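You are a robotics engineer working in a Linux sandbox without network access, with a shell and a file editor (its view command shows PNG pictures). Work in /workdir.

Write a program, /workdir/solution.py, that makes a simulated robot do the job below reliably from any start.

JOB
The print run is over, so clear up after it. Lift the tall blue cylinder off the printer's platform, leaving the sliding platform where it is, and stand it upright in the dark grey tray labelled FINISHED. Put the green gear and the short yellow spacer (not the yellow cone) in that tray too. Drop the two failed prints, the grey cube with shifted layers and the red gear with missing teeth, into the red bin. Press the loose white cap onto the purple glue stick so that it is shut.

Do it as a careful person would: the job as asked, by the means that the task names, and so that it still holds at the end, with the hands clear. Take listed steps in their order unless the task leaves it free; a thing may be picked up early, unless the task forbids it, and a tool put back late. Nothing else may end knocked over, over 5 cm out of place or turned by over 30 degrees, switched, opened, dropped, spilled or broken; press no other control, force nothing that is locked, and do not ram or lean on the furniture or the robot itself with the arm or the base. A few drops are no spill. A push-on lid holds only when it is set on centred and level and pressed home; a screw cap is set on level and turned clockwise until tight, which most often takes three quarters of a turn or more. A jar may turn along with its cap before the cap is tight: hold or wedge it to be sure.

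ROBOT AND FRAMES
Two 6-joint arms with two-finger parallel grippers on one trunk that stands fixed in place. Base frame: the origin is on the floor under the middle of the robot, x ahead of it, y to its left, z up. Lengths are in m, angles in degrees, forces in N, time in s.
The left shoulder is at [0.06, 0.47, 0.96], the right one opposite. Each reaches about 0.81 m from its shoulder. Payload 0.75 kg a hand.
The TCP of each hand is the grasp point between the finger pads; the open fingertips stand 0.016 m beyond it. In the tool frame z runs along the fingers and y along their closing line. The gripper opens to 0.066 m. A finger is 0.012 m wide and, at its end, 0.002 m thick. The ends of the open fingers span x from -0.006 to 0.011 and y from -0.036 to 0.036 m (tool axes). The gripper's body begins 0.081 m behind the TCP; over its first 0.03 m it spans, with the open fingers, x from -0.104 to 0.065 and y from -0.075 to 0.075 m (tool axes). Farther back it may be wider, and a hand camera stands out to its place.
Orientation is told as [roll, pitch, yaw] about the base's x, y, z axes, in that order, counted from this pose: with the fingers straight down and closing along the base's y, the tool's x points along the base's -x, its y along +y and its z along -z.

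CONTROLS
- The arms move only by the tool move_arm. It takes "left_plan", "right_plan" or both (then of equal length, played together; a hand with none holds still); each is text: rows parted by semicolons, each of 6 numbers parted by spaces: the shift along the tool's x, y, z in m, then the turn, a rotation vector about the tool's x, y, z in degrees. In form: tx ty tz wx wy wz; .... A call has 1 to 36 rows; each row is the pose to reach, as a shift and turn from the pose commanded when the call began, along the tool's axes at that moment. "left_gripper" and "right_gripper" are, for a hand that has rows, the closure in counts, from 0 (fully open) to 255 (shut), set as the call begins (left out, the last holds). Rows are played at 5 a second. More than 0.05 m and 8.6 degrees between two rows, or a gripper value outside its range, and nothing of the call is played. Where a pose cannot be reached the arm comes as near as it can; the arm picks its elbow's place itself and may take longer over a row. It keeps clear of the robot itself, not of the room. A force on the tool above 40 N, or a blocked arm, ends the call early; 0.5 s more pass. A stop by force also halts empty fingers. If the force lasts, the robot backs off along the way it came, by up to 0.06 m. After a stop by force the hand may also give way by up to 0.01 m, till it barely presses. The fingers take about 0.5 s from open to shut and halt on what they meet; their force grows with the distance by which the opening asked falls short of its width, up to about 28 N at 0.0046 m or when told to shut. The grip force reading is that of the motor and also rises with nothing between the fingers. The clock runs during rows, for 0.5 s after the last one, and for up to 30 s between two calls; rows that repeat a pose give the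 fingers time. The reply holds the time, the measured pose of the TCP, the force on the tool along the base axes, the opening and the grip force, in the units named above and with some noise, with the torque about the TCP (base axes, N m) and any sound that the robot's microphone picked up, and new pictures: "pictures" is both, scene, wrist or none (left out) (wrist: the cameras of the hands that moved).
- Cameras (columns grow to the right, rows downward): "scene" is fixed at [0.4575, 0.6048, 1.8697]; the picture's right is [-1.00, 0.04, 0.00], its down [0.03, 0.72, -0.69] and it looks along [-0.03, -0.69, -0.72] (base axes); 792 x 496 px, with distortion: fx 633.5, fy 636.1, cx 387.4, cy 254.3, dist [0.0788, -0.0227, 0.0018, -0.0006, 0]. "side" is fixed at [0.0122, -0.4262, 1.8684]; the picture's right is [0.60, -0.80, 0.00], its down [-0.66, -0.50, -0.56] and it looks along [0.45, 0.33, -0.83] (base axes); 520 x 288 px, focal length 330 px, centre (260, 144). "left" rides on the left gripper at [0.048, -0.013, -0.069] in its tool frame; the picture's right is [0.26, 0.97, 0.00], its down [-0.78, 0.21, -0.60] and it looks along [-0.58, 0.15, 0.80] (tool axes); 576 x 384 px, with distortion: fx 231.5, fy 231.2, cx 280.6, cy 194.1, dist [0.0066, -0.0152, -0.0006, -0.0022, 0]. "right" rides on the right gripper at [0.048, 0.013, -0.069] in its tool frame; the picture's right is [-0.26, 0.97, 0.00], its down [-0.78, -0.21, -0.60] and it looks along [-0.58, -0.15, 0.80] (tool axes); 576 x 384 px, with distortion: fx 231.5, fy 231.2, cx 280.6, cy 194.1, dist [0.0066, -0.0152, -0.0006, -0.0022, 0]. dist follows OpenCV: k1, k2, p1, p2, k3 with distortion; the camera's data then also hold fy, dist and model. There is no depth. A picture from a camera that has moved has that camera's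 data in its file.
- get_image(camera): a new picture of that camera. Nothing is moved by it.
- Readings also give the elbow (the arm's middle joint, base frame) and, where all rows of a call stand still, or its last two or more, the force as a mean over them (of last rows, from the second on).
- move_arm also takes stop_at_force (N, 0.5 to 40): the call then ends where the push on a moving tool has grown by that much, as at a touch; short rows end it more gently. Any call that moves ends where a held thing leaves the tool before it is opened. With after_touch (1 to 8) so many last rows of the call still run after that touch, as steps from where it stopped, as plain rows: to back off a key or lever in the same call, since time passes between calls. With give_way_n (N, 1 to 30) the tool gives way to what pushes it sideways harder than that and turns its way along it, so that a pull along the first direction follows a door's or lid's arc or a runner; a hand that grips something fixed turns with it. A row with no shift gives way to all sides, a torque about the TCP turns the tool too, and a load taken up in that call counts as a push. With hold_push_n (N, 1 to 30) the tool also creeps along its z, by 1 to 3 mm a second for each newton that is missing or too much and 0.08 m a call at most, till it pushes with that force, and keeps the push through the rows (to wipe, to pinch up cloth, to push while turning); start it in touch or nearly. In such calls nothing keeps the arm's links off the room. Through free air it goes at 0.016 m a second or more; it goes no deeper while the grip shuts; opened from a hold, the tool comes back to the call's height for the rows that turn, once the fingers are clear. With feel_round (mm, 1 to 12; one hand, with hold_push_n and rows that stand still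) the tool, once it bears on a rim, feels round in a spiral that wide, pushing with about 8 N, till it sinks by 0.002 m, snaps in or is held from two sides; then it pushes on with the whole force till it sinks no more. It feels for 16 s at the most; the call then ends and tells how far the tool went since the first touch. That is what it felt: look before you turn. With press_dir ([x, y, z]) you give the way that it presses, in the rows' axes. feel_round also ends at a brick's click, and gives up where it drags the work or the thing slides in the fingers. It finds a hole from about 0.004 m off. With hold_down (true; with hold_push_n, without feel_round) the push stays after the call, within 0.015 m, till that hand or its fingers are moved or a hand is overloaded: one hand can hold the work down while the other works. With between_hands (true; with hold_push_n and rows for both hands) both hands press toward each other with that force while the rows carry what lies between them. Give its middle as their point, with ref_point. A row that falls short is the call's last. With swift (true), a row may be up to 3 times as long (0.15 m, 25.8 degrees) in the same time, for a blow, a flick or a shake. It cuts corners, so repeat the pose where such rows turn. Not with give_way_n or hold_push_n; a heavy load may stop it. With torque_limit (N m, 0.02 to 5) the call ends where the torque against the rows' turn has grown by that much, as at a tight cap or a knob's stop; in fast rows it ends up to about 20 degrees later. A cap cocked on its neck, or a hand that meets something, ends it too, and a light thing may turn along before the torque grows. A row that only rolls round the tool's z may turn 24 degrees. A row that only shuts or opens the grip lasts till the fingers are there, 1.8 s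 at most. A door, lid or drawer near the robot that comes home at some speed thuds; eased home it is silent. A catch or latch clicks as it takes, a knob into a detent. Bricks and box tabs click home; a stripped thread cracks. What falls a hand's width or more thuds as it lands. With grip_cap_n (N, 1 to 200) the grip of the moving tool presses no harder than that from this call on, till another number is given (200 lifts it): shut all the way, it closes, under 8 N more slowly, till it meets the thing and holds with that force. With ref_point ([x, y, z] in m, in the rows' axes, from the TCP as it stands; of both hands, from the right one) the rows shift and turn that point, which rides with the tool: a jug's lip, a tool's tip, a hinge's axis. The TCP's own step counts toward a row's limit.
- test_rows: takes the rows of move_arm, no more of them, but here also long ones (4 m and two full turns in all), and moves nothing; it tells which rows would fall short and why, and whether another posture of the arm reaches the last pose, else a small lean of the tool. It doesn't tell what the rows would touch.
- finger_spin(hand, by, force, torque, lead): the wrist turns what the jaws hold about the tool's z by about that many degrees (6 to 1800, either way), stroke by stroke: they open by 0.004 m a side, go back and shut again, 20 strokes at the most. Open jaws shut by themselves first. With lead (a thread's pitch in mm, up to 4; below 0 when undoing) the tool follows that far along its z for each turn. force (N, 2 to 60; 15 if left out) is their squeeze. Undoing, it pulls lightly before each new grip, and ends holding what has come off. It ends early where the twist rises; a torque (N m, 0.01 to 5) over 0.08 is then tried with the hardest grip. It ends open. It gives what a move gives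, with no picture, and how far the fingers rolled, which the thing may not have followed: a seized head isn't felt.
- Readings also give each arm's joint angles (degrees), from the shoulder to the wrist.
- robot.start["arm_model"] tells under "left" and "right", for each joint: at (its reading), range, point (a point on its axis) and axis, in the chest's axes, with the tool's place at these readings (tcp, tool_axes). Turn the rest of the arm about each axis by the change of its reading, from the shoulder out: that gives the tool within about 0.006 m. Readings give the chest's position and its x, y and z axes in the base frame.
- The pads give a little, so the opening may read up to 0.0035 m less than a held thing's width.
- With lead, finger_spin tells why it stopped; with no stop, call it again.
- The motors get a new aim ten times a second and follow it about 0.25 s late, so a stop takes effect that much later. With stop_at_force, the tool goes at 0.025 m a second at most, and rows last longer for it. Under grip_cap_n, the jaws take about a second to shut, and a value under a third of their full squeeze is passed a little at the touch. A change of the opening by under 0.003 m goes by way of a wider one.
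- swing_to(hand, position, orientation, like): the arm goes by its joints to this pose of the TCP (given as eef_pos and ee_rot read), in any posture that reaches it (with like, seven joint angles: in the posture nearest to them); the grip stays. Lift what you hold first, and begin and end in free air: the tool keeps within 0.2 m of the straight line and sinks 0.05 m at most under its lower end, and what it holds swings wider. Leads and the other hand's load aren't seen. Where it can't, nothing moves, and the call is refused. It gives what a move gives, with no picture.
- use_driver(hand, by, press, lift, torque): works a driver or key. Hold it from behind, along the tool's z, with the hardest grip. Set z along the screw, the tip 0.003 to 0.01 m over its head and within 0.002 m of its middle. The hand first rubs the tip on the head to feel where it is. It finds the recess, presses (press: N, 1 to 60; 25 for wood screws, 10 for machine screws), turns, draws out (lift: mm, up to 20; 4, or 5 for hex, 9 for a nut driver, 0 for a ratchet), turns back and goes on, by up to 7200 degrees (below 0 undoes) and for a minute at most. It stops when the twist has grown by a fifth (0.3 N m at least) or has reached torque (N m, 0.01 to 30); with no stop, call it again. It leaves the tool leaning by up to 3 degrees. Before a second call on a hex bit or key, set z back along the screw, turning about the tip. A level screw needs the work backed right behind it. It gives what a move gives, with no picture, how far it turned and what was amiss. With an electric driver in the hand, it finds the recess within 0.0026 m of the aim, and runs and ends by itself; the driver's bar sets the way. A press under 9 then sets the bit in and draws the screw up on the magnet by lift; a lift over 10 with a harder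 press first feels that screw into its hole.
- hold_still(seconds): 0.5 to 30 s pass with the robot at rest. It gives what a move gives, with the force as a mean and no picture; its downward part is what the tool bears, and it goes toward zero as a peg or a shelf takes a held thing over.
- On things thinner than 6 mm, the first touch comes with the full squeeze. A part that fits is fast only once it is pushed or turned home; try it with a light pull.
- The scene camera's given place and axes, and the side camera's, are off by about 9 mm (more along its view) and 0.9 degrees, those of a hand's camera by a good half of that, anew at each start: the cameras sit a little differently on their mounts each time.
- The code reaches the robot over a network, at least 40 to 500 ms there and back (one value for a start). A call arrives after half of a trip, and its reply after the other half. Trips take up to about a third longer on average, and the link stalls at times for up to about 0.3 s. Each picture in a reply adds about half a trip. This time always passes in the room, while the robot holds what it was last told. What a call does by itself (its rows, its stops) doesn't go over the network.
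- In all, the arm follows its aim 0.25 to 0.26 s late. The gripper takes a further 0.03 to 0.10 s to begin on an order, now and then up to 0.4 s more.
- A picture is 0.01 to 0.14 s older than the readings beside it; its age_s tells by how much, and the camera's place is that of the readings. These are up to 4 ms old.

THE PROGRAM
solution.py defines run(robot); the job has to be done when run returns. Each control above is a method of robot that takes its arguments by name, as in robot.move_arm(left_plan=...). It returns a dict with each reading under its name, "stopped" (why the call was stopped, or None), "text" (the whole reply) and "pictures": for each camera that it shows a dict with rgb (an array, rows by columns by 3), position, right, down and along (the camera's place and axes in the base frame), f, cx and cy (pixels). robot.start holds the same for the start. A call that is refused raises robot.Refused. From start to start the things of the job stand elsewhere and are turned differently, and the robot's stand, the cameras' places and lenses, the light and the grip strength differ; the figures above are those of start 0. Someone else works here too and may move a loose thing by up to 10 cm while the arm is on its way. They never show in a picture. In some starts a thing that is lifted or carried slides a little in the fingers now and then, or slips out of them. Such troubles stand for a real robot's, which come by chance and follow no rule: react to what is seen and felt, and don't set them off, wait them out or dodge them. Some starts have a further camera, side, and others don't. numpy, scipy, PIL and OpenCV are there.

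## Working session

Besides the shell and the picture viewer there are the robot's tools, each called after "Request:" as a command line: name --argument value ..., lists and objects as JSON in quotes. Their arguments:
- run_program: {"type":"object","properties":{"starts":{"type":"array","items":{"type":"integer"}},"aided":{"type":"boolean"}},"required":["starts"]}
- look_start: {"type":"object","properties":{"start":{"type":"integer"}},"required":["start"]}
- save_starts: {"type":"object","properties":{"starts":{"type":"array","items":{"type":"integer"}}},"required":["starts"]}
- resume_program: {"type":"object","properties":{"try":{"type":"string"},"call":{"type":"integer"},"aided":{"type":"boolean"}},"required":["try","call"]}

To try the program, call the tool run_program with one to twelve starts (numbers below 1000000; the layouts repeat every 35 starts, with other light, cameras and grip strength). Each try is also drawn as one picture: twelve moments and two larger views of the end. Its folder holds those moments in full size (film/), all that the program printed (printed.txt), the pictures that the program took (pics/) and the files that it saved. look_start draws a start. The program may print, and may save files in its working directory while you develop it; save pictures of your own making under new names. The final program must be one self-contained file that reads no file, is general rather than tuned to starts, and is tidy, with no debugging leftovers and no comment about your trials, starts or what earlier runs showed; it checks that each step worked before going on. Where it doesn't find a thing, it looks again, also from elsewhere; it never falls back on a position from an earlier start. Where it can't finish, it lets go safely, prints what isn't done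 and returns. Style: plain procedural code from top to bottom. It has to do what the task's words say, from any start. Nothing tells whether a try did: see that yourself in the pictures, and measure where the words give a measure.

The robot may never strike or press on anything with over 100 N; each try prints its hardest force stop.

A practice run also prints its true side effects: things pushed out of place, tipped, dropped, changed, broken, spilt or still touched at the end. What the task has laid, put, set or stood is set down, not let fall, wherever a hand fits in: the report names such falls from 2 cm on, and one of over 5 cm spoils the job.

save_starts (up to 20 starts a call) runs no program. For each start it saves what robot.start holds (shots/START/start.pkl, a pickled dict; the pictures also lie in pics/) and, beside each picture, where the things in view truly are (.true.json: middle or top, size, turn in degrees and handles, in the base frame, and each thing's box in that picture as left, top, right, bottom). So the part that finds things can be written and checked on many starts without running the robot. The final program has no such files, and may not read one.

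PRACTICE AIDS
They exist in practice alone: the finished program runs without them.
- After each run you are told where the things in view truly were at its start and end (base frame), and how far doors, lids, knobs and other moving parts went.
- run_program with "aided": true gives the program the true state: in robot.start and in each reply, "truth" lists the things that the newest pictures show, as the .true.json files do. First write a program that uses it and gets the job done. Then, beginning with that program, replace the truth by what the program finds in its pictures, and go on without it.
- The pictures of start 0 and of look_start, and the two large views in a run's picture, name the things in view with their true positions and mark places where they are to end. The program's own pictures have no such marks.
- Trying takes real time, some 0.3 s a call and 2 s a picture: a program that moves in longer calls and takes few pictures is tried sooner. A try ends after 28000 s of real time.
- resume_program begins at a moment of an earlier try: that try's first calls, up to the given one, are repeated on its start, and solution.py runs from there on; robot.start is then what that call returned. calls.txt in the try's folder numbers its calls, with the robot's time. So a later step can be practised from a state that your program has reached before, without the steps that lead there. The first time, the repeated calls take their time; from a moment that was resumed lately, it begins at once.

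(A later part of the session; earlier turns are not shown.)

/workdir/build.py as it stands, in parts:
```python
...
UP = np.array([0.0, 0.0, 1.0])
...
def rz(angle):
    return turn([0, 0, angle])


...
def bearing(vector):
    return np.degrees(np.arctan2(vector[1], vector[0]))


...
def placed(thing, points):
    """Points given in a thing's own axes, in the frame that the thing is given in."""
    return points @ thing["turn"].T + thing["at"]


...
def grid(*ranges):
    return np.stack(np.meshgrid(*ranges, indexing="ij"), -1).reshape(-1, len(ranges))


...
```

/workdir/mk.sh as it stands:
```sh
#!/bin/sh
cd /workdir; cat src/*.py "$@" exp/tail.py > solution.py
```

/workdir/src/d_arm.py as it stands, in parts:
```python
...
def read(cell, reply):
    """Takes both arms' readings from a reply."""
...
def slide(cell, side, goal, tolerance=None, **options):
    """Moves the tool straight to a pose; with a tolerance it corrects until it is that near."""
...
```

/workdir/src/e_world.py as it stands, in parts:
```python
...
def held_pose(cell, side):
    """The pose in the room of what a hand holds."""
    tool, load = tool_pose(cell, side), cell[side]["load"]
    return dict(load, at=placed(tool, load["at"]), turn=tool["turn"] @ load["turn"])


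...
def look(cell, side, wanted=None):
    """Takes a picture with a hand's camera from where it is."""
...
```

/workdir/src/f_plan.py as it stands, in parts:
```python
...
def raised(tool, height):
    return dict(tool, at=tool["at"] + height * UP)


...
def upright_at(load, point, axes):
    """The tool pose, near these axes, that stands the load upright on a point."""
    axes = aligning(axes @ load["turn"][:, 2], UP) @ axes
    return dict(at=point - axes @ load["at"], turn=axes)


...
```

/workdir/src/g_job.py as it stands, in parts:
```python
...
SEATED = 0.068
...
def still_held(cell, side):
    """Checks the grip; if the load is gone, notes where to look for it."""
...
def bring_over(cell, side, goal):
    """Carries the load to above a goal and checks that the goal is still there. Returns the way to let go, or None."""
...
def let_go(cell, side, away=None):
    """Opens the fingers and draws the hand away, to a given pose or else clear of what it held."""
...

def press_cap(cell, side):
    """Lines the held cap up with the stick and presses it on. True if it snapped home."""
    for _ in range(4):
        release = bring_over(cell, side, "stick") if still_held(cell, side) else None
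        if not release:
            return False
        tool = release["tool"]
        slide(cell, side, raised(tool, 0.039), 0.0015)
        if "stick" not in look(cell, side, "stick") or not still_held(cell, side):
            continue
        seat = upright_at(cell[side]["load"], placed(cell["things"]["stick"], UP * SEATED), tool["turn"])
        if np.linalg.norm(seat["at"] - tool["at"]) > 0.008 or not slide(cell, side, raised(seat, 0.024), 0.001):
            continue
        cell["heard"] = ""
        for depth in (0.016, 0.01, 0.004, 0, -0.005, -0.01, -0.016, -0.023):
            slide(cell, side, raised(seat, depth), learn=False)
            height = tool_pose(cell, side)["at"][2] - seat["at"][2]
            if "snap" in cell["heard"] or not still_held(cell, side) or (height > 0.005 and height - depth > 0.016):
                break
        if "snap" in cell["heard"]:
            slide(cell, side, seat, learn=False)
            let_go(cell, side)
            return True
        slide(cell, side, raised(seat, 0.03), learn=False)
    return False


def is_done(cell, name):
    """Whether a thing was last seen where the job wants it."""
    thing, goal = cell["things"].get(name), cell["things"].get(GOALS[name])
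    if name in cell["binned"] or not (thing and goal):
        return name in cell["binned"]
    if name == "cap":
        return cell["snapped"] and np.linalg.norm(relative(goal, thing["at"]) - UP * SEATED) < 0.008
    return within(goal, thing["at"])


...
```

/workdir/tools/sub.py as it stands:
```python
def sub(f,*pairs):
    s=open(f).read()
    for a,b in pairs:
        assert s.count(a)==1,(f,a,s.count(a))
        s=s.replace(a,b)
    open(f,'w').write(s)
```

```bash
cd /workdir && python3 - <<'E'
import sys;sys.path.insert(0,'tools')
from sub import sub
s=open('src/g_job.py').read()
a=s.index('def press_cap(');b=s.index('def is_done(')
s=s[:a]+'''def push_home(cell, side, seat):
    """Lowers the cap onto a seat and presses while it gives. Returns how far off the stick's axis it met the tip."""
    cell["heard"], touch = "", None
    for depth in (0.016, 0.009, 0.003, -0.003, -0.008, -0.013, -0.018, -0.024):
        slide(cell, side, raised(seat, depth), learn=False)
        place = held_pose(cell, side)["at"] - placed(cell["things"]["stick"], UP * SEATED)
        touch = place * [1, 1, 0] if depth >= 0.009 else touch
        if "snap" in cell["heard"] or not still_held(cell, side) or place[2] > max(0.012, depth + 0.01):
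            break
    return touch


def slips_over(offsets):
    """The chance that the cap goes over the stick's tip when it is this far off."""
    return np.exp(-(np.linalg.norm(offsets, axis=-1) / 0.0016) ** 4)


def press_cap(cell, side):
    """Lines the held cap up with the stick and presses it on. True if it snapped home.

    The cap has less play than the pictures resolve along the line of sight. So whenever it lands on the
    stick's tip, it is lifted and aimed at the likeliest of the offsets that are left.
    """
    steps = np.arange(-0.005, 0.0051, 0.0005)
    shifts = grid(steps, steps, [0])
    odds = 1 / (1 + ((shifts / [0.0025, 0.0015, 1]) ** 2).sum(1)) ** 2
    for _ in range(5):
        release = bring_over(cell, side, "stick") if still_held(cell, side) else None
        if not release:
            return False
        slide(cell, side, raised(release["tool"], 0.039), 0.0015)
        if "stick" not in look(cell, side, "stick") or not still_held(cell, side):
            continue
        seat = upright_at(cell[side]["load"], placed(cell["things"]["stick"], UP * SEATED), release["tool"]["turn"])
        if np.linalg.norm(seat["at"] - release["tool"]["at"]) > 0.008:
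            continue
        aims = shifts @ rz(bearing(seat["turn"][:, 2])).T
        for _ in range(3):
            aimed_seat = dict(seat, at=seat["at"] + aims[(slips_over(aims[:, None] - aims) @ odds).argmax()])
            if not slide(cell, side, raised(aimed_seat, 0.024), 0.001):
                break
            odds *= 1 - 0.85 * slips_over(aims - push_home(cell, side, aimed_seat))
            if "snap" in cell["heard"] and still_held(cell, side):
                slide(cell, side, aimed_seat, learn=False)
                let_go(cell, side)
                return True
            slide(cell, side, raised(aimed_seat, 0.028), learn=False)
            if not still_held(cell, side):
                return False
    return False


'''+s[b:]
open('src/g_job.py','w').write(s)
E
cat > tools/drift.py <<'E'
import pickle,sys,glob,numpy as np
N={'cylinder':'cyl','finished tray':'tray','reject bin':'bin','gear':'gear','spacer':'spacer','glue stick':'stick'}
for d in sorted(sum([glob.glob('runs/'+p) for p in sys.argv[1:]],[])):
    L,V=pickle.load(open(d+'/log.pkl','rb'));held={}
    for v in V:
        c=pickle.loads(v['state']);held[v['call']]=[c[s]['load']['name'] for s in ('left','right') if c[s]['load']]
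    last={};out=[]
    for i,(n,k,r) in enumerate(L):
        for t in r.get('truth') or []:
            key=N.get(t['name'])
            if not key or 'centre' not in t or (key=='gear' and t['centre'][1]>.3): continue
            c=np.array(t['centre']);o=last.get(key)
            if o is not None and np.linalg.norm(c-o[0])>.0025 and np.linalg.norm(c-o[0])<.03 and max(c[2],o[0][2])<{'cyl':1.0145,'gear':.9535,'spacer':.9575,'stick':.9835}.get(key,2) and abs(c[2]-o[0][2])<.0015:
                out.append('%s@%d-%d %s'%(key,o[1]+1,i+1,((c-o[0])[:2]*1000).round().astype(int).tolist()))
            if o is None or np.linalg.norm(c-o[0])>.0025 or True: last[key]=(c,i)
    if out: print(d[5:],'; '.join(out))
E
python3 tools/drift.py '009_*' '010_*' '011_*' | cut -c1-260
```

```text
009_start14 stick@141-142 [-2, 4]
009_start15 stick@138-139 [-1, 3]
009_start16 stick@163-164 [-1, 3]
009_start17 bin@92-93 [-7, -22]
010_start10 stick@193-194 [-2, 2]
010_start7 stick@159-160 [-4, 2]
011_start19 stick@144-145 [-3, 0]
011_start21 stick@149-150 [-2, 2]
011_start22 stick@137-138 [-3, 2]
011_start25 stick@136-137 [-2, 2]
```

```bash
cd /workdir && python3 - <<'E'
import pickle,numpy as np
L,V=pickle.load(open('runs/011_start20/log.pkl','rb'));last={}
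for i,(n,k,r) in enumerate(L):
    for t in r.get('truth') or []:
        if t['name'] in('gear','finished tray') and 'centre' in t and t['centre'][1]<0 and i>50:
            c=tuple(t['centre'])
            if last.get(t['name'])!=c: print(i+1,t['name'],c)
            last[t['name']]=c
E
sed -n '/== see_to cube/,/see_to red gear ->/p' runs/011_start20/trace.txt | cut -c1-150 | grep "plan\|travel\|##\|!!"
```

```text
52 gear (0.507, -0.227, 0.952)
52 finished tray (0.531, -0.201, 0.957)
68 gear (0.506, -0.227, 0.952)
68 finished tray (0.529, -0.201, 0.957)
 72   plan cube ('bin', 'left', 40, 14, 12)
 73   travel right True [ 290. -470. 1170.] tilt 8 miss 3 q [ -3 -27  94   3 109  -2]
 75   travel left True [ 395.   23. 1011.] tilt 40 miss 2 q [-60  18  83  23  46 -45]
 88   travel left True [ 558.   49. 1096.] tilt 40 miss 7 q [-42  40  31  -1  69  -4]
 93    !! heard: thud
 95   travel left True [ 290.  470. 1170.] tilt 8 miss 4 q [  0 -26  93  -4 104   0]
 97   plan red gear ('bin', 'left', 45, 14, 16)
 99   travel left True [ 372.  124. 1007.] tilt 45 miss 2 q [-38   0 110 -47  37  62]
111   travel left True [ 510.   54. 1130.] tilt 44 miss 8 q [-43  24  52  -4  59   0]
115    !! heard: thud
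117   travel left True [ 290.  470. 1170.] tilt 8 miss 2 q [  0 -27  95  -5 103   1]
```

```bash
cd /workdir && cat > tools/slides.py <<'E'
import pickle,sys,glob,numpy as np
np.set_printoptions(suppress=True,precision=1)
for d in sorted(sum([glob.glob('runs/'+p) for p in sys.argv[1:]],[])):
    L,V=pickle.load(open(d+'/log.pkl','rb'));ep={}
    for v in V:
        c=pickle.loads(v['state']);s=v['cam']
        if s in('left','right') and c[s]['load']:
            ld=c[s]['load'];ep.setdefault(ld['name'],[]).append((v['call']+1,ld['at']*1000,ld['turn'],ld['name'] in v['shown']))
    out=[]
    for k,e in ep.items():
        dd=max(np.linalg.norm(x[1]-e[0][1]) for x in e);da=max(np.degrees(np.arccos(min(1,x[2][:,2]@e[0][2][:,2]))) for x in e)
        if dd>2.5 or da>3 or not all(x[3] for x in e): out.append('%s %.0fmm %.0fdeg unseen %d/%d'%(k,dd,da,sum(not x[3] for x in e),len(e)))
    if out: print(d[5:],'; '.join(out))
E
python3 tools/slides.py '008_*' '009_*' '010_*' '011_*' | cut -c1-200; ./mk.sh
```

```text
008_start1 red gear 0mm 0deg unseen 1/2
008_start2 cylinder 0mm 0deg unseen 1/2
008_start3 cylinder 0mm 0deg unseen 1/2; cap 3mm 3deg unseen 0/4
008_start4 cylinder 8mm 4deg unseen 0/2; red gear 6mm 0deg unseen 0/2
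008_start5 cylinder 7mm 3deg unseen 0/2; cube 0mm 0deg unseen 2/2
008_start8 cube 0mm 0deg unseen 2/2; red gear 4mm 1deg unseen 0/2
008_start9 cylinder 4mm 2deg unseen 0/2; cube 0mm 0deg unseen 2/2
009_start10 cap 5mm 2deg unseen 0/80
009_start11 cylinder 0mm 0deg unseen 1/2; cube 0mm 0deg unseen 1/2
009_start12 cube 0mm 0deg unseen 1/2
009_start14 red gear 1mm 0deg unseen 1/2
009_start16 cylinder 3mm 1deg unseen 0/2; cube 0mm 0deg unseen 1/2; red gear 3mm 1deg unseen 0/2; cap 5mm 3deg unseen 0/5
009_start17 cylinder 8mm 4deg unseen 0/2; red gear 8mm 0deg unseen 0/3
010_start10 cube 6mm 2deg unseen 1/2
010_start18 cylinder 21mm 2deg unseen 1/8
010_start7 cube 5mm 5deg unseen 1/4
011_start20 red gear 3mm 1deg unseen 0/2
011_start21 cube 4mm 0deg unseen 0/2; red gear 4mm 3deg unseen 0/2
011_start23 cylinder 7mm 1deg unseen 0/2; cube 0mm 0deg unseen 2/2
011_start25 cap 4mm 7deg unseen 0/31
```

Request:
run_program --starts '[25,27,28,29,30,31]' --aided true

```text
start 25: the program ran to its end; ended at 234 s after 146 calls; force stops 0; side effects: none; picture: runs/012_start25/film.png
truly, at the start (base frame, m): cylinder middle [0.669, -0.382, 1.113], turned 90.0 degrees; finished tray top [0.51, -0.4, 0.944], turned 90.0 degrees; cube with shifted layers middle [0.348, -0.271, 0.952], turned 37.0 degrees; reject bin middle [0.53, -0.14, 1.002], turned 90.0 degrees; gear with missing teeth middle [0.352, -0.183, 0.948], turned -5.0 degrees; gear middle [0.373, -0.35, 0.948], turned 24.0 degrees; spacer middle [0.375, -0.529, 0.952], turned 153.0 degrees; glue stick middle [0.559, 0.028, 0.982], turned 118.0 degrees; finished tray middle [0.51, -0.4, 0.957], turned 90.0 degrees; cone middle [0.633, 0.435, 0.971], turned 136.0 degrees; star knob middle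 [0.633, 0.535, 0.958], turned 116.0 degrees; print platform middle [0.689, -0.382, 1.036], slid to 0.0 (shut 0.0, open 0.16); sample tray middle [0.665, 0.485, 0.955], turned 87.0 degrees; gear middle [0.695, 0.435, 0.952], turned 162.0 degrees; test cube middle [0.695, 0.535, 0.956], turned 163.0 degrees
truly, at the end (base frame, m): cylinder middle [0.538, -0.35, 1.013], turned 96.0 degrees; finished tray top [0.51, -0.4, 0.944], turned 90.0 degrees; reject bin middle [0.53, -0.14, 1.002], turned 90.0 degrees; gear middle [0.49, -0.418, 0.952], turned 11.0 degrees; spacer middle [0.546, -0.433, 0.956], turned 173.0 degrees; glue stick middle [0.556, 0.031, 0.982], turned 119.0 degrees; finished tray middle [0.51, -0.4, 0.957], turned 90.0 degrees; cone middle [0.633, 0.435, 0.971], turned 136.0 degrees; star knob middle [0.633, 0.535, 0.958], turned 116.0 degrees; print platform middle [0.689, -0.382, 1.036], slid to 0.0 (shut 0.0, open 0.16); sample tray middle [0.665, 0.485, 0.955], turned 87.0 degrees
truly, parts that move: print platform slides from 0 (shut) to 160 (open) mm: 0 at the start, 0 to 0 on the way, 0 at the end; bench scale tare button slides from 0 (shut) to 2 (open) mm: -0 at the start, -0 to -0 on the way, -0 at the end; printer stop key slides from 0 (shut) to 3 (open) mm: -0 at the start, -0 to -0 on the way, -0 at the end; printer heat key slides from 0 (shut) to 3 (open) mm: -0 at the start, -0 to -0 on the way, -0 at the end; printer print key slides from 0 (shut) to 3 (open) mm: -0 at the start, -0 to -0 on the way, -0 at the end; printer home key slides from 0 (shut) to 3 (open) mm: -0 at the start, -0 to -0 on the way, -0 at the end; printer park key slides from 0 (shut) to 3 (open) mm: -0 at the start, -0 to -0 on the way, -0 at the end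; upright cable chain slides from -2 (shut) to 168 (open) mm: 0.2 at the start, 0.2 to 0.3 on the way, 0.3 at the end
All done.
calls 147 cpu 17 pics 48 87:litter cube moved 9

start 27: the program ran to its end; ended at 258 s after 144 calls; force stops 0; side effects: none; picture: runs/012_start27/film.png
truly, at the start (base frame, m): cylinder middle [0.619, -0.182, 1.113], turned 90.0 degrees; finished tray top [0.434, -0.26, 0.944], turned -92.0 degrees; cube with shifted layers middle [0.429, -0.071, 0.952], turned 139.0 degrees; reject bin middle [0.48, 0.06, 1.002], turned 90.0 degrees; gear with missing teeth middle [0.302, 0.035, 0.948], turned -34.0 degrees; gear middle [0.292, -0.116, 0.948], turned -149.0 degrees; spacer middle [0.315, -0.203, 0.952], turned 26.0 degrees; glue stick middle [0.406, 0.371, 0.982], turned 127.0 degrees; finished tray middle [0.434, -0.26, 0.957], turned -92.0 degrees; bench scale tare button middle [0.564, 0.39, 0.959], slid to -0.0 (shut 0.0, open 0.002); glue stick cap middle [0.34, 0.16, 0.954], turned 90.0 degrees; cone middle [0.583, 0.635, 0.971], turned 136.0 degrees; bench scale middle [0.65, 0.445, 0.949], turned -90.0 degrees; gear middle [0.645, 0.635, 0.952], turned 162.0 degrees; sample tray middle [0.615, 0.685, 0.955], turned 87.0 degrees; star knob middle [0.583, 0.735, 0.958], turned 116.0 degrees
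truly, at the end (base frame, m): cylinder middle [0.463, -0.208, 1.013], turned 98.0 degrees; finished tray top [0.434, -0.26, 0.944], turned -92.0 degrees; cube with shifted layers middle [0.477, 0.021, 0.956], turned 156.0 degrees; reject bin middle [0.48, 0.06, 1.002], turned 90.0 degrees; gear middle [0.41, -0.275, 0.952], turned 153.0 degrees; spacer middle [0.468, -0.294, 0.956], turned 2.0 degrees; glue stick middle [0.405, 0.37, 0.982], turned 128.0 degrees; glue stick cap middle [0.405, 0.37, 1.022], turned 124.0 degrees; finished tray middle [0.434, -0.26, 0.957], turned -92.0 degrees; bench scale tare button middle [0.564, 0.39, 0.959], slid to -0.0 (shut 0.0, open 0.002); cone middle [0.583, 0.635, 0.971], turned 136.0 degrees; bench scale middle [0.65, 0.445, 0.949], turned -90.0 degrees; gear middle [0.645, 0.635, 0.952], turned 162.0 degrees; sample tray middle [0.615, 0.685, 0.955], turned 87.0 degrees; star knob middle [0.583, 0.735, 0.958], turned 116.0 degrees
truly, parts that move: bench scale tare button slides from 0 (shut) to 2 (open) mm: -0 at the start, -0 to -0 on the way, -0 at the end; printer print key slides from 0 (shut) to 3 (open) mm: -0 at the start, -0 to -0 on the way, -0 at the end; printer home key slides from 0 (shut) to 3 (open) mm: -0 at the start, -0 to -0 on the way, -0 at the end; printer park key slides from 0 (shut) to 3 (open) mm: -0 at the start, -0 to -0 on the way, -0 at the end; printer stop key slides from 0 (shut) to 3 (open) mm: -0 at the start, -0 to -0 on the way, -0 at the end; print platform slides from 0 (shut) to 160 (open) mm: 0 at the start, 0 to 0 on the way, -0 at the end; printer heat key slides from 0 (shut) to 3 (open) mm: -0 at the start, -0 to -0 on the way, -0 at the end; upright cable chain slides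 from -2 (shut) to 168 (open) mm: 0.2 at the start, 0.2 to 0.3 on the way, 0.3 at the end
All done.
calls 145 cpu 19 pics 47

start 28: the program ran to its end; ended at 320 s after 164 calls; force stops 0; side effects: none; picture: runs/012_start28/film.png
truly, at the start (base frame, m): cylinder middle [0.669, -0.332, 1.113], turned 90.0 degrees; finished tray top [0.51, -0.35, 0.944], turned 90.0 degrees; cube with shifted layers middle [0.369, -0.169, 0.952], turned -15.0 degrees; reject bin middle [0.53, -0.09, 1.002], turned 90.0 degrees; gear with missing teeth middle [0.36, -0.068, 0.948], turned -7.0 degrees; gear middle [0.362, -0.321, 0.948], turned 112.0 degrees; spacer middle [0.338, -0.48, 0.952], turned 103.0 degrees; glue stick middle [0.478, 0.129, 0.982], turned -29.0 degrees; finished tray middle [0.51, -0.35, 0.957], turned 90.0 degrees; cone middle [0.633, 0.485, 0.971], turned 136.0 degrees; star knob middle [0.633, 0.585, 0.958], turned 116.0 degrees; sample tray middle [0.665, 0.535, 0.955], turned 87.0 degrees; print platform middle [0.689, -0.332, 1.036], slid to 0.0 (shut 0.0, open 0.16); gear middle [0.695, 0.485, 0.952], turned 162.0 degrees
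truly, at the end (base frame, m): cylinder middle [0.538, -0.299, 1.013], turned 96.0 degrees; finished tray top [0.51, -0.349, 0.944], turned 90.0 degrees; reject bin middle [0.53, -0.09, 1.002], turned 90.0 degrees; gear with missing teeth middle [0.462, -0.12, 0.952], turned -4.0 degrees; gear middle [0.489, -0.365, 0.952], turned 97.0 degrees; spacer middle [0.545, -0.392, 0.956], turned 121.0 degrees; glue stick middle [0.479, 0.13, 0.982], turned -29.0 degrees; finished tray middle [0.51, -0.349, 0.957], turned 90.0 degrees; cone middle [0.633, 0.485, 0.971], turned 136.0 degrees; glue stick cap middle [0.479, 0.13, 1.022], turned 105.0 degrees; star knob middle [0.633, 0.585, 0.958], turned 116.0 degrees; sample tray middle [0.665, 0.535, 0.955], turned 87.0 degrees; bench scale tare button middle [0.614, 0.24, 0.959], slid to -0.0 (shut 0.0, open 0.002)
truly, parts that move: print platform slides from 0 (shut) to 160 (open) mm: 0 at the start, 0 to 0 on the way, 0 at the end; bench scale tare button slides from 0 (shut) to 2 (open) mm: -0 at the start, -0 to -0 on the way, -0 at the end; printer stop key slides from 0 (shut) to 3 (open) mm: -0 at the start, -0 to -0 on the way, -0 at the end; printer heat key slides from 0 (shut) to 3 (open) mm: -0 at the start, -0 to -0 on the way, -0 at the end; printer print key slides from 0 (shut) to 3 (open) mm: -0 at the start, -0 to -0 on the way, -0 at the end; printer home key slides from 0 (shut) to 3 (open) mm: -0 at the start, -0 to -0 on the way, -0 at the end; printer park key slides from 0 (shut) to 3 (open) mm: -0 at the start, -0 to -0 on the way, -0 at the end; upright cable chain slides from -2 (shut) to 168 (open) mm: 0.2 at the start, 0.2 to 0.3 on the way, 0.3 at the end
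All done.
calls 165 cpu 16 pics 52 36:moved green gear [-18. -73.   0.] tilt 0

start 29: the program ran to its end; ended at 263 s after 145 calls; force stops 0; side effects: none; picture: runs/012_start29/film.png
truly, at the start (base frame, m): cylinder middle [0.669, -0.332, 1.113], turned 90.0 degrees; finished tray top [0.51, -0.35, 0.944], turned 90.0 degrees; cube with shifted layers middle [0.331, -0.144, 0.952], turned -90.0 degrees; reject bin middle [0.53, -0.09, 1.002], turned 90.0 degrees; gear with missing teeth middle [0.329, -0.058, 0.948], turned -80.0 degrees; gear middle [0.323, -0.237, 0.948], turned 5.0 degrees; spacer middle [0.364, -0.365, 0.952], turned -35.0 degrees; glue stick middle [0.509, 0.029, 0.982], turned -116.0 degrees; finished tray middle [0.51, -0.35, 0.957], turned 90.0 degrees; cone middle [0.633, 0.485, 0.971], turned 136.0 degrees; star knob middle [0.633, 0.585, 0.958], turned 116.0 degrees; sample tray middle [0.665, 0.535, 0.955], turned 87.0 degrees; print platform middle [0.689, -0.332, 1.036], slid to 0.0 (shut 0.0, open 0.16); gear middle [0.695, 0.485, 0.952], turned 162.0 degrees
truly, at the end (base frame, m): cylinder middle [0.534, -0.3, 1.013], turned 94.0 degrees; finished tray top [0.51, -0.348, 0.944], turned 90.0 degrees; cube with shifted layers middle [0.508, -0.049, 0.957], turned 37.0 degrees; reject bin middle [0.53, -0.09, 1.002], turned 90.0 degrees; gear with missing teeth middle [0.467, -0.111, 0.952], turned -124.0 degrees; gear middle [0.491, -0.368, 0.952], turned -36.0 degrees; spacer middle [0.547, -0.393, 0.956], turned -57.0 degrees; glue stick middle [0.508, 0.028, 0.982], turned -116.0 degrees; finished tray middle [0.51, -0.348, 0.957], turned 90.0 degrees; cone middle [0.633, 0.485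, 0.971], turned 136.0 degrees; star knob middle [0.633, 0.585, 0.958], turned 116.0 degrees; sample tray middle [0.665, 0.535, 0.955], turned 87.0 degrees; bench scale tare button middle [0.614, 0.24, 0.959], slid to -0.0 (shut 0.0, open 0.002)
truly, parts that move: print platform slides from 0 (shut) to 160 (open) mm: 0 at the start, 0 to 0 on the way, 0 at the end; bench scale tare button slides from 0 (shut) to 2 (open) mm: -0 at the start, -0 to -0 on the way, -0 at the end; printer stop key slides from 0 (shut) to 3 (open) mm: -0 at the start, -0 to -0 on the way, -0 at the end; printer print key slides from 0 (shut) to 3 (open) mm: -0 at the start, -0 to -0 on the way, -0 at the end; printer home key slides from 0 (shut) to 3 (open) mm: -0 at the start, -0 to -0 on the way, -0 at the end; upright cable chain slides from -2 (shut) to 168 (open) mm: 0.2 at the start, 0.2 to 0.3 on the way, 0.3 at the end; print head slides from -5 (shut) to 125 (open) mm: -0 at the start, -0 to -0 on the way, -0 at the end; printer heat key slides from 0 (shut) to 3 (open) mm: -0 at the start, -0 to -0 on the way, -0 at the end
All done.
calls 146 cpu 19 pics 48 87:litter cube moved 18; 106:moved cube [-2. 11.  0.] tilt 0

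start 30: the program ran to its end; ended at 269 s after 138 calls; force stops 0; side effects: none; picture: runs/012_start30/film.png
truly, at the start (base frame, m): cylinder middle [0.619, -0.182, 1.113], turned 90.0 degrees; finished tray top [0.46, -0.2, 0.944], turned 90.0 degrees; cube with shifted layers middle [0.36, -0.111, 0.952], turned 172.0 degrees; reject bin middle [0.48, 0.06, 1.002], turned 90.0 degrees; gear with missing teeth middle [0.281, 0.047, 0.948], turned -46.0 degrees; gear middle [0.297, -0.089, 0.948], turned 2.0 degrees; spacer middle [0.293, -0.373, 0.952], turned -28.0 degrees; glue stick middle [0.447, 0.331, 0.982], turned -22.0 degrees; bench scale tare button middle [0.564, 0.39, 0.959], slid to -0.0 (shut 0.0, open 0.002); glue stick cap middle [0.34, 0.16, 0.954], turned 90.0 degrees; finished tray middle [0.46, -0.2, 0.957], turned 90.0 degrees; cone middle [0.583, 0.635, 0.971], turned 136.0 degrees; bench scale middle [0.65, 0.445, 0.949], turned -90.0 degrees; gear middle [0.645, 0.635, 0.952], turned 162.0 degrees; sample tray middle [0.615, 0.685, 0.955], turned 87.0 degrees; star knob middle [0.583, 0.735, 0.958], turned 116.0 degrees
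truly, at the end (base frame, m): cylinder middle [0.487, -0.143, 1.013], turned 102.0 degrees; finished tray top [0.46, -0.2, 0.944], turned 90.0 degrees; cube with shifted layers middle [0.474, 0.068, 0.957], turned 102.0 degrees; reject bin middle [0.48, 0.06, 1.002], turned 90.0 degrees; gear with missing teeth middle [0.42, 0.042, 0.952], turned -31.0 degrees; gear middle [0.439, -0.218, 0.952], turned -22.0 degrees; spacer middle [0.496, -0.243, 0.956], turned -46.0 degrees; glue stick middle [0.445, 0.33, 0.982], turned -21.0 degrees; glue stick cap middle [0.445, 0.33, 1.022], turned 120.0 degrees; bench scale tare button middle [0.564, 0.39, 0.959], slid to -0.0 (shut 0.0, open 0.002); finished tray middle [0.46, -0.2, 0.957], turned 90.0 degrees; cone middle [0.583, 0.635, 0.971], turned 136.0 degrees; bench scale middle [0.65, 0.445, 0.949], turned -90.0 degrees
truly, parts that move: bench scale tare button slides from 0 (shut) to 2 (open) mm: -0 at the start, -0 to -0 on the way, -0 at the end; printer print key slides from 0 (shut) to 3 (open) mm: -0 at the start, -0 to -0 on the way, -0 at the end; printer home key slides from 0 (shut) to 3 (open) mm: -0 at the start, -0 to -0 on the way, -0 at the end; printer park key slides from 0 (shut) to 3 (open) mm: -0 at the start, -0 to -0 on the way, -0 at the end; print platform slides from 0 (shut) to 160 (open) mm: 0 at the start, 0 to 0 on the way, 0 at the end; printer stop key slides from 0 (shut) to 3 (open) mm: -0 at the start, -0 to -0 on the way, -0 at the end; printer heat key slides from 0 (shut) to 3 (open) mm: -0 at the start, -0 to -0 on the way, -0 at the end; upright cable chain slides from -2 (shut) to 168 (open) mm: 0.2 at the start, 0.2 to 0.3 on the way, 0.3 at the end
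All done.
calls 139 cpu 20 pics 48 104:litter cube moved 6

start 31: the program ran to its end; ended at 230 s after 146 calls; force stops 0; side effects: none; picture: runs/012_start31/film.png
truly, at the start (base frame, m): cylinder middle [0.669, -0.232, 1.113], turned 90.0 degrees; finished tray top [0.51, -0.25, 0.944], turned 90.0 degrees; cube with shifted layers middle [0.339, -0.104, 0.952], turned 154.0 degrees; reject bin middle [0.53, 0.01, 1.002], turned 90.0 degrees; gear with missing teeth middle [0.351, -0.007, 0.948], turned -31.0 degrees; gear middle [0.363, -0.188, 0.948], turned -134.0 degrees; spacer middle [0.339, -0.293, 0.952], turned -44.0 degrees; glue stick middle [0.533, 0.212, 0.982], turned 73.0 degrees; finished tray middle [0.51, -0.25, 0.957], turned 90.0 degrees; bench scale tare button middle [0.614, 0.34, 0.959], slid to -0.0 (shut 0.0, open 0.002); cone middle [0.633, 0.585, 0.971], turned 136.0 degrees; glue stick cap middle [0.39, 0.11, 0.954], turned 90.0 degrees; star knob middle [0.633, 0.685, 0.958], turned 116.0 degrees
truly, at the end (base frame, m): cylinder middle [0.531, -0.194, 1.013], turned 99.0 degrees; finished tray top [0.51, -0.25, 0.944], turned 90.0 degrees; cube with shifted layers middle [0.55, 0.052, 0.956], turned 136.0 degrees; reject bin middle [0.53, 0.01, 1.002], turned 90.0 degrees; gear with missing teeth middle [0.466, -0.021, 0.952], turned -41.0 degrees; gear middle [0.486, -0.268, 0.952], turned 178.0 degrees; spacer middle [0.543, -0.294, 0.956], turned -65.0 degrees; glue stick middle [0.532, 0.214, 0.982], turned 73.0 degrees; glue stick cap middle [0.532, 0.214, 1.022], turned 117.0 degrees; finished tray middle [0.51, -0.25, 0.957], turned 90.0 degrees; bench scale tare button middle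 [0.614, 0.34, 0.959], slid to -0.0 (shut 0.0, open 0.002); cone middle [0.633, 0.585, 0.971], turned 136.0 degrees
truly, parts that move: bench scale tare button slides from 0 (shut) to 2 (open) mm: -0 at the start, -0 to -0 on the way, -0 at the end; print platform slides from 0 (shut) to 160 (open) mm: 0 at the start, 0 to 0 on the way, 0 at the end; printer stop key slides from 0 (shut) to 3 (open) mm: -0 at the start, -0 to -0 on the way, -0 at the end; printer heat key slides from 0 (shut) to 3 (open) mm: -0 at the start, -0 to -0 on the way, -0 at the end; printer print key slides from 0 (shut) to 3 (open) mm: -0 at the start, -0 to -0 on the way, -0 at the end; upright cable chain slides from -2 (shut) to 168 (open) mm: 0.2 at the start, 0.2 to 0.3 on the way, 0.3 at the end; print head slides from -5 (shut) to 125 (open) mm: -0 at the start, -0 to -0 on the way, -0 at the end; filament feed lever turns from 0 (shut) to 60 (open) degrees: -0 at the start, -0 to -0 on the way, -0 at the end
All done.
calls 147 cpu 18 pics 49
```

```bash
cd /workdir && wc -l src/*.py && cat mk.sh && ls && ls runs 2>/dev/null | tail -20
```

```text
   73 src/a_head.py
   96 src/b_shapes.py
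  297 src/c_vision.py
  188 src/d_arm.py
  335 src/e_world.py
  250 src/f_plan.py
  349 src/g_job.py
 1588 total
#!/bin/sh
cd /workdir; cat src/*.py "$@" exp/tail.py > solution.py
build.py
exp
mk.sh
old
pics
runs
shots
solution.py
src
start0
tools
view
010_start10
010_start17
010_start18
010_start19
010_start20
010_start7
011_start19
011_start20
011_start21
011_start22
011_start23
011_start24
011_start25
011_start26
012_start25
012_start27
012_start28
012_start29
012_start30
012_start31
```

```bash
cd /workdir && cat src/g_job.py
```

```text
# ---------------------------------------------------------------- the job

GOALS = {"cylinder": "tray", "green gear": "tray", "spacer": "tray", "cube": "bin", "red gear": "bin", "cap": "stick"}
# Where each thing is best left, in the axes of the tray or bin: apart, and along the bin's walls.
LIKED_SPOTS = {"cylinder": [(0.021, 0.051)], "green gear": [(-0.024, -0.017)], "spacer": [(0.034, -0.045)],
               "cube": [(-0.015, -0.038), (0.016, 0.04)], "red gear": [(-0.068, -0.028)]}
# The least, the liked and the most tilt of the hand; a flat hand passes under the print head.
TILTS = {"cylinder": (60, 60, 80), "stick": (60, 65, 70), "cap": (15, 30, 55), "others": (0, 20, 55)}
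HOVER = {"tray": 0.05, "bin": 0.025, "stick": 0.046, "table": 0.04}
SEATED = 0.068


def rest_pose(side):
    return dict(at=np.array([0.29, 0.47 * SIDE[side], 1.17]), turn=hand_axes(0, 8))


def park(cell, side):
    for _ in range(2):
        if np.linalg.norm(tool_pose(cell, side)["at"] - rest_pose(side)["at"]) > 0.06:
            travel(cell, side, rest_pose(side))


def take_turn(cell, side):
    """Gets the other arm out of this one's way."""
    cell["busy"] = side
    park(cell, "left" if side == "right" else "right")


def survey(cell, side, stations):
    """Looks over the table with one hand's camera from stations (x, y, tilt) at a safe height."""
    for x, y, tilt in stations:
        at = np.array([x, y, 1.17])
        station = dict(at=at, turn=hand_axes(bearing(at - shoulder(side)) / 2, tilt))
        follow(cell, side, [angles_for(cell, side, station)])
        look(cell, side)


def get_bearings(cell):
    """Finds the things, and from them the printer and a stretch of table that things can be put down on."""
    for side in SIDE:
        swing(cell, side, posture(side, rest_pose(side)))
    survey(cell, "left", [(0.3, 0.24, 12), (0.29, 0.44, 5)])
    survey(cell, "right", [(0.28, -0.45, 8), (0.3, -0.28, 12), (0.3, -0.1, 20)])
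    if not {"cylinder", "tray", "bin"} <= set(cell["things"]):
        survey(cell, "right", [(0.36, -0.05, 30), (0.38, -0.2, 25), (0.38, -0.35, 20), (0.36, -0.5, 15)])
    if "cylinder" in cell["things"]:
        cell["printer"] = cell["things"]["cylinder"]["at"][:2]
    feet = [thing["at"][:2] for name, thing in cell["things"].items() if name != "cylinder"]
    if len(feet) > 2:
        cell["ground"] = cv2.convexHull(np.float32(feet))[:, 0]


def inspect(cell, name, point, distance=0.15, turned=0):
    """Looks at a place with the better placed hand. True if the thing shows there."""
    views = {side: choose_viewpoint(cell, side, point, distance, turned) for side in SIDE}
    side = max(views, key=lambda side: views[side]["merit"] + 4 * (side == cell["busy"]) - 10 * bool(cell[side]["load"]))
    if views[side]["room"] < 0.012:
        return False
    take_turn(cell, side)
    if cell[side]["gap"] < 0.06 and not cell[side]["load"]:
        set_gap(cell, side, FULL_GAP)
    travel(cell, side, views[side]["tool"])
    return name in look(cell, side, name)


def confirm(cell, name):
    """Whether a thing shows at or near where it was last, from one of two sides."""
    return name in cell["things"] and (inspect(cell, name, middle(cell["things"][name])) or
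                                       inspect(cell, name, middle(cell["things"][name]), 0.22, 30))


def hints(cell, name, least):
    """Places where the fixed cameras see something like a thing, likeliest first."""
    for side in SIDE:
        park(cell, side)
    fits = []
    for camera in cell["fixed"]:
        view = make_view(cell, camera, cell["robot"].get_image(camera=camera)["pictures"][camera])
        fits += [fit for fit in candidates(cell, view, name, *home_area(name), 8) if fit["sure"] > least]
    return [middle(fit) for fit in sorted(fits, key=lambda fit: -fit["sure"])[:3]]


def comb(cell, name, places):
    """Looks for a thing at one place after another, until two close pictures agree on it."""
    last = cell["things"].pop(name, None)
    for place in places:
        if inspect(cell, name, place, 0.2) and inspect(cell, name, middle(cell["things"][name])):
            return True
        cell["things"].pop(name, None)
    if last:
        believe(cell, last)
    return False


def search(cell, name):
    """Looks for a thing: where it was last, then where the fixed cameras hint, then all over the table."""
    everywhere = [np.array([x, y, TABLE]) for y in (0.05, 0.25, -0.15, -0.35, 0.45, -0.55) for x in (0.36, 0.56)]
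    return confirm(cell, name) or comb(cell, name, hints(cell, name, 0.25) + everywhere)


def holds(cell, side, name):
    """Whether the fingers stand as far apart as they should on this thing."""
    return -0.009 < cell[side]["gap"] - SHAPES[name]["width"] < (0.013 if name == "cube" else 0.007)


def still_held(cell, side):
    """Checks the grip; if the load is gone, notes where to look for it."""
    load = cell[side]["load"]
    if load and not holds(cell, side, load["name"]):
        believe(cell, held_pose(cell, side))
        cell[side]["load"] = None
    return bool(cell[side]["load"])


def close_in(cell, name, plan):
    """Brings the open hand round a thing from its stand-off, correcting by two pictures. True if it got there."""
    side, planned = plan["side"], cell["things"][name]
    for distance in (0.028, 0):
        seen = name in look(cell, side, name)
        thing = cell["things"][name]
        if not seen and (distance or not cell["unclear"].count(name)):
            cell["unclear"] += [name] * (not distance)
            return False
        tool = dict(plan["tool"], at=plan["tool"]["at"] + thing["at"] - planned["at"])
        free = room(way_in(tool), hand_balls(opening(name)), obstacles(cell, [name])).min()
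        twist = abs((bearing(thing["turn"][:, 0]) - bearing(planned["turn"][:, 0]) + 90) % 180 - 90)
        if np.linalg.norm(thing["at"] - planned["at"]) > 0.015 or free < min(plan["room"] - 0.003, 0.004) or \
                (name == "cube" and twist > 12):
            return False
        if not slide(cell, side, backed(tool, distance), None if distance else 0.002):
            return False
    return True


def pick(cell, name):
    """Takes a thing and lifts it. Returns the plan that it was taken by, or None."""
    for _ in range(3):
        plan = choose_plan(cell, name)
        if not plan:
            return None
        side = plan["side"]
        take_turn(cell, side)
        if abs(cell[side]["gap"] - opening(name)) > 0.003:
            set_gap(cell, side, opening(name))
        if travel(cell, side, backed(plan["tool"], STAND_OFF)) and close_in(cell, name, plan):
            set_gap(cell, side, 0)
            if holds(cell, side, name):
                break
            set_gap(cell, side, opening(name))
        slide(cell, side, backed(plan["tool"], STAND_OFF))
        if name not in cell["shown"]:
            return None
    else:
        return None
    tool = tool_pose(cell, side)
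    cell[side]["load"] = as_load(tool, cell["things"][name])
    if slide(cell, side, raised(tool, 0.02)) and slide(cell, side, backed(raised(tool, 0.035), 0.02)):
        look(cell, side)
    return plan if still_held(cell, side) else None


def bring_over(cell, side, goal):
    """Carries the load to above a goal and checks that the goal is still there. Returns the way to let go, or None."""
    earlier, arrived, searched = None, False, False
    for _ in range(6):
        release = choose_release(cell, side, cell[side]["load"], goal, earlier)
        if release["room"] < 0.002:
            return None
        if arrived and np.abs(release["tool"]["at"] - earlier["at"]).max() < 0.012 and \
                np.abs(release["tool"]["turn"] - earlier["turn"]).max() < 0.2:
            return release
        earlier = release["tool"]
        take_turn(cell, side)
        arrived = travel(cell, side, release["hover"])
        if not still_held(cell, side):
            return None
        if arrived and goal not in look(cell, side, goal) | {"table"} and goal not in glance(cell, goal) and not searched:
            searched, arrived = True, False
            if not search(cell, goal):
                return None
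        if not still_held(cell, side):
            return None
    return None


def let_go(cell, side, away=None):
    """Opens the fingers and draws the hand away, to a given pose or else clear of what it held."""
    thing, tool = held_pose(cell, side), tool_pose(cell, side)
    believe(cell, thing, 0.004, 0.5)
    set_gap(cell, side, loose_gap(thing["name"]))
    cell[side]["load"] = None
    if away or tilt_of(tool) > FLAT:
        slide(cell, side, away or backed(raised(tool, 0.005), 0.05))
    else:
        slide(cell, side, raised(tool, 0.04))
        slide(cell, side, backed(raised(tool, 0.04), 0.03))


def set_down(cell, side, goal):
    """Takes the load to the tray, the bin or the table and leaves it there. True if it was let go as planned."""
    for _ in range(2):
        release = bring_over(cell, side, goal) if still_held(cell, side) else None
        if not release:
            return False
        tool = release["tool"]
        if goal == "bin":
            slide(cell, side, tool, 0.005)
        elif slide(cell, side, raised(tool, 0.012), 0.004):
            slide(cell, side, raised(tool, -0.005), learn=False)
        if still_held(cell, side) and np.linalg.norm(tool_pose(cell, side)["at"] - tool["at"]) < 0.014:
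            let_go(cell, side, release["hover"] if goal == "bin" else None)
            return True
    return False


def draw_stick_nearer(cell):
    """Moves a far-off stick a little, once: at full stretch the joints' friction reads as an overload."""
    at = cell["things"]["stick"]["at"]
    if "stick home" not in cell and np.linalg.norm(to_shoulder(at)) > 0.69:
        cell["stick home"] = at
        plan = pick(cell, "stick")
        if plan and not set_down(cell, plan["side"], "table") and cell[plan["side"]]["load"]:
            lower_anyway(cell, plan["side"])
        search(cell, "stick")


def push_home(cell, side, seat):
    """Lowers the cap onto a seat and presses while it gives. Returns how far off the stick's axis it met the tip."""
    cell["heard"], touch = "", None
    for depth in (0.016, 0.009, 0.003, -0.003, -0.008, -0.013, -0.018, -0.024):
        slide(cell, side, raised(seat, depth), learn=False)
        place = held_pose(cell, side)["at"] - placed(cell["things"]["stick"], UP * SEATED)
        touch = place * [1, 1, 0] if depth >= 0.009 else touch
        if "snap" in cell["heard"] or not still_held(cell, side) or place[2] > max(0.012, depth + 0.01):
            break
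    return touch


def slips_over(offsets):
    """The chance that the cap goes over the stick's tip when it is this far off."""
    return np.exp(-(np.linalg.norm(offsets, axis=-1) / 0.0016) ** 4)


def press_cap(cell, side):
    """Lines the held cap up with the stick and presses it on. True if it snapped home.

    The cap has less play than the pictures resolve along the line of sight. So whenever it lands on the
    stick's tip, it is lifted and aimed at the likeliest of the offsets that are left.
    """
    steps = np.arange(-0.005, 0.0051, 0.0005)
    shifts = grid(steps, steps, [0])
    odds = 1 / (1 + ((shifts / [0.0025, 0.0015, 1]) ** 2).sum(1)) ** 2
    for _ in range(5):
        release = bring_over(cell, side, "stick") if still_held(cell, side) else None
        if not release:
            return False
        slide(cell, side, raised(release["tool"], 0.039), 0.0015)
        if "stick" not in look(cell, side, "stick") or not still_held(cell, side):
            continue
        seat = upright_at(cell[side]["load"], placed(cell["things"]["stick"], UP * SEATED), release["tool"]["turn"])
        if np.linalg.norm(seat["at"] - release["tool"]["at"]) > 0.008:
            continue
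        aims = shifts @ rz(bearing(seat["turn"][:, 2])).T
        for _ in range(3):
            aimed_seat = dict(seat, at=seat["at"] + aims[(slips_over(aims[:, None] - aims) @ odds).argmax()])
            if not slide(cell, side, raised(aimed_seat, 0.024), 0.001):
                break
            odds *= 1 - 0.85 * slips_over(aims - push_home(cell, side, aimed_seat))
            if "snap" in cell["heard"] and still_held(cell, side):
                slide(cell, side, aimed_seat, learn=False)
                let_go(cell, side)
                return True
            slide(cell, side, raised(aimed_seat, 0.028), learn=False)
            if not still_held(cell, side):
                return False
    return False


def is_done(cell, name):
    """Whether a thing was last seen where the job wants it."""
    thing, goal = cell["things"].get(name), cell["things"].get(GOALS[name])
    if name in cell["binned"] or not (thing and goal):
        return name in cell["binned"]
    if name == "cap":
        return cell["snapped"] and np.linalg.norm(relative(goal, thing["at"]) - UP * SEATED) < 0.008
    return within(goal, thing["at"])


def see_to(cell, name):
    """Tries again and again to get one thing where the job wants it. True once that is confirmed."""
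    for needed in (GOALS[name], name):
        if cell["things"].get(needed, dict(trust=0))["trust"] < 0.4 and not search(cell, needed):
            return False
    for _ in range(6):
        if name == "cap":
            draw_stick_nearer(cell)
        plan = pick(cell, name)
        side, goal = (plan["side"], plan["goal"]) if plan else (None, None)
        if goal == "stick":
            cell["snapped"] = press_cap(cell, side)
            if cell["snapped"]:
                return confirm(cell, name) and is_done(cell, name)
        elif goal and set_down(cell, side, goal) and goal == "bin":
            del cell["things"][name]
            if not comb(cell, name, hints(cell, name, 0.6)) or is_done(cell, name):
                cell["things"].pop(name, None)
                cell["binned"].append(name)
                return True
        if side and not set_down(cell, side, "table") and cell[side]["load"]:
            return False
        if not search(cell, name):
            return False
        if is_done(cell, name):
            return True
    return False


def lower_anyway(cell, side):
    """The last resort for a load with no good place: straight down until it rests, then open."""
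    tool = tool_pose(cell, side)
    for drop in np.arange(0.01, corners(held_pose(cell, side))[:, 2].min() - TABLE + 0.015, 0.01):
        if not slide(cell, side, raised(tool, -drop), learn=False) or tool_pose(cell, side)["at"][2] > tool["at"][2] - drop + 0.014:
            break
    let_go(cell, side)


def run(robot):
    cell = set_up(robot)
    done = dict.fromkeys(GOALS, False)
    get_bearings(cell)
    for name in GOALS:
        done[name] = see_to(cell, name)
        for side in SIDE:
            if still_held(cell, side):
                lower_anyway(cell, side)
    for side in SIDE:
        park(cell, side)
    shown = glance(cell)
    for name, goal in GOALS.items():
        if goal == "tray" and done[name] and not ((name in shown or name in cell["shown"] or search(cell, name)) and is_done(cell, name)):
            done[name] = see_to(cell, name)
    for side in SIDE:
        if still_held(cell, side):
            lower_anyway(cell, side)
        park(cell, side)
    missing = [f"{name} to the {GOALS[name]}" for name in GOALS if not done[name]]
    print("Not done, or not confirmed: " + ", ".join(missing) if missing else "All done.")
```

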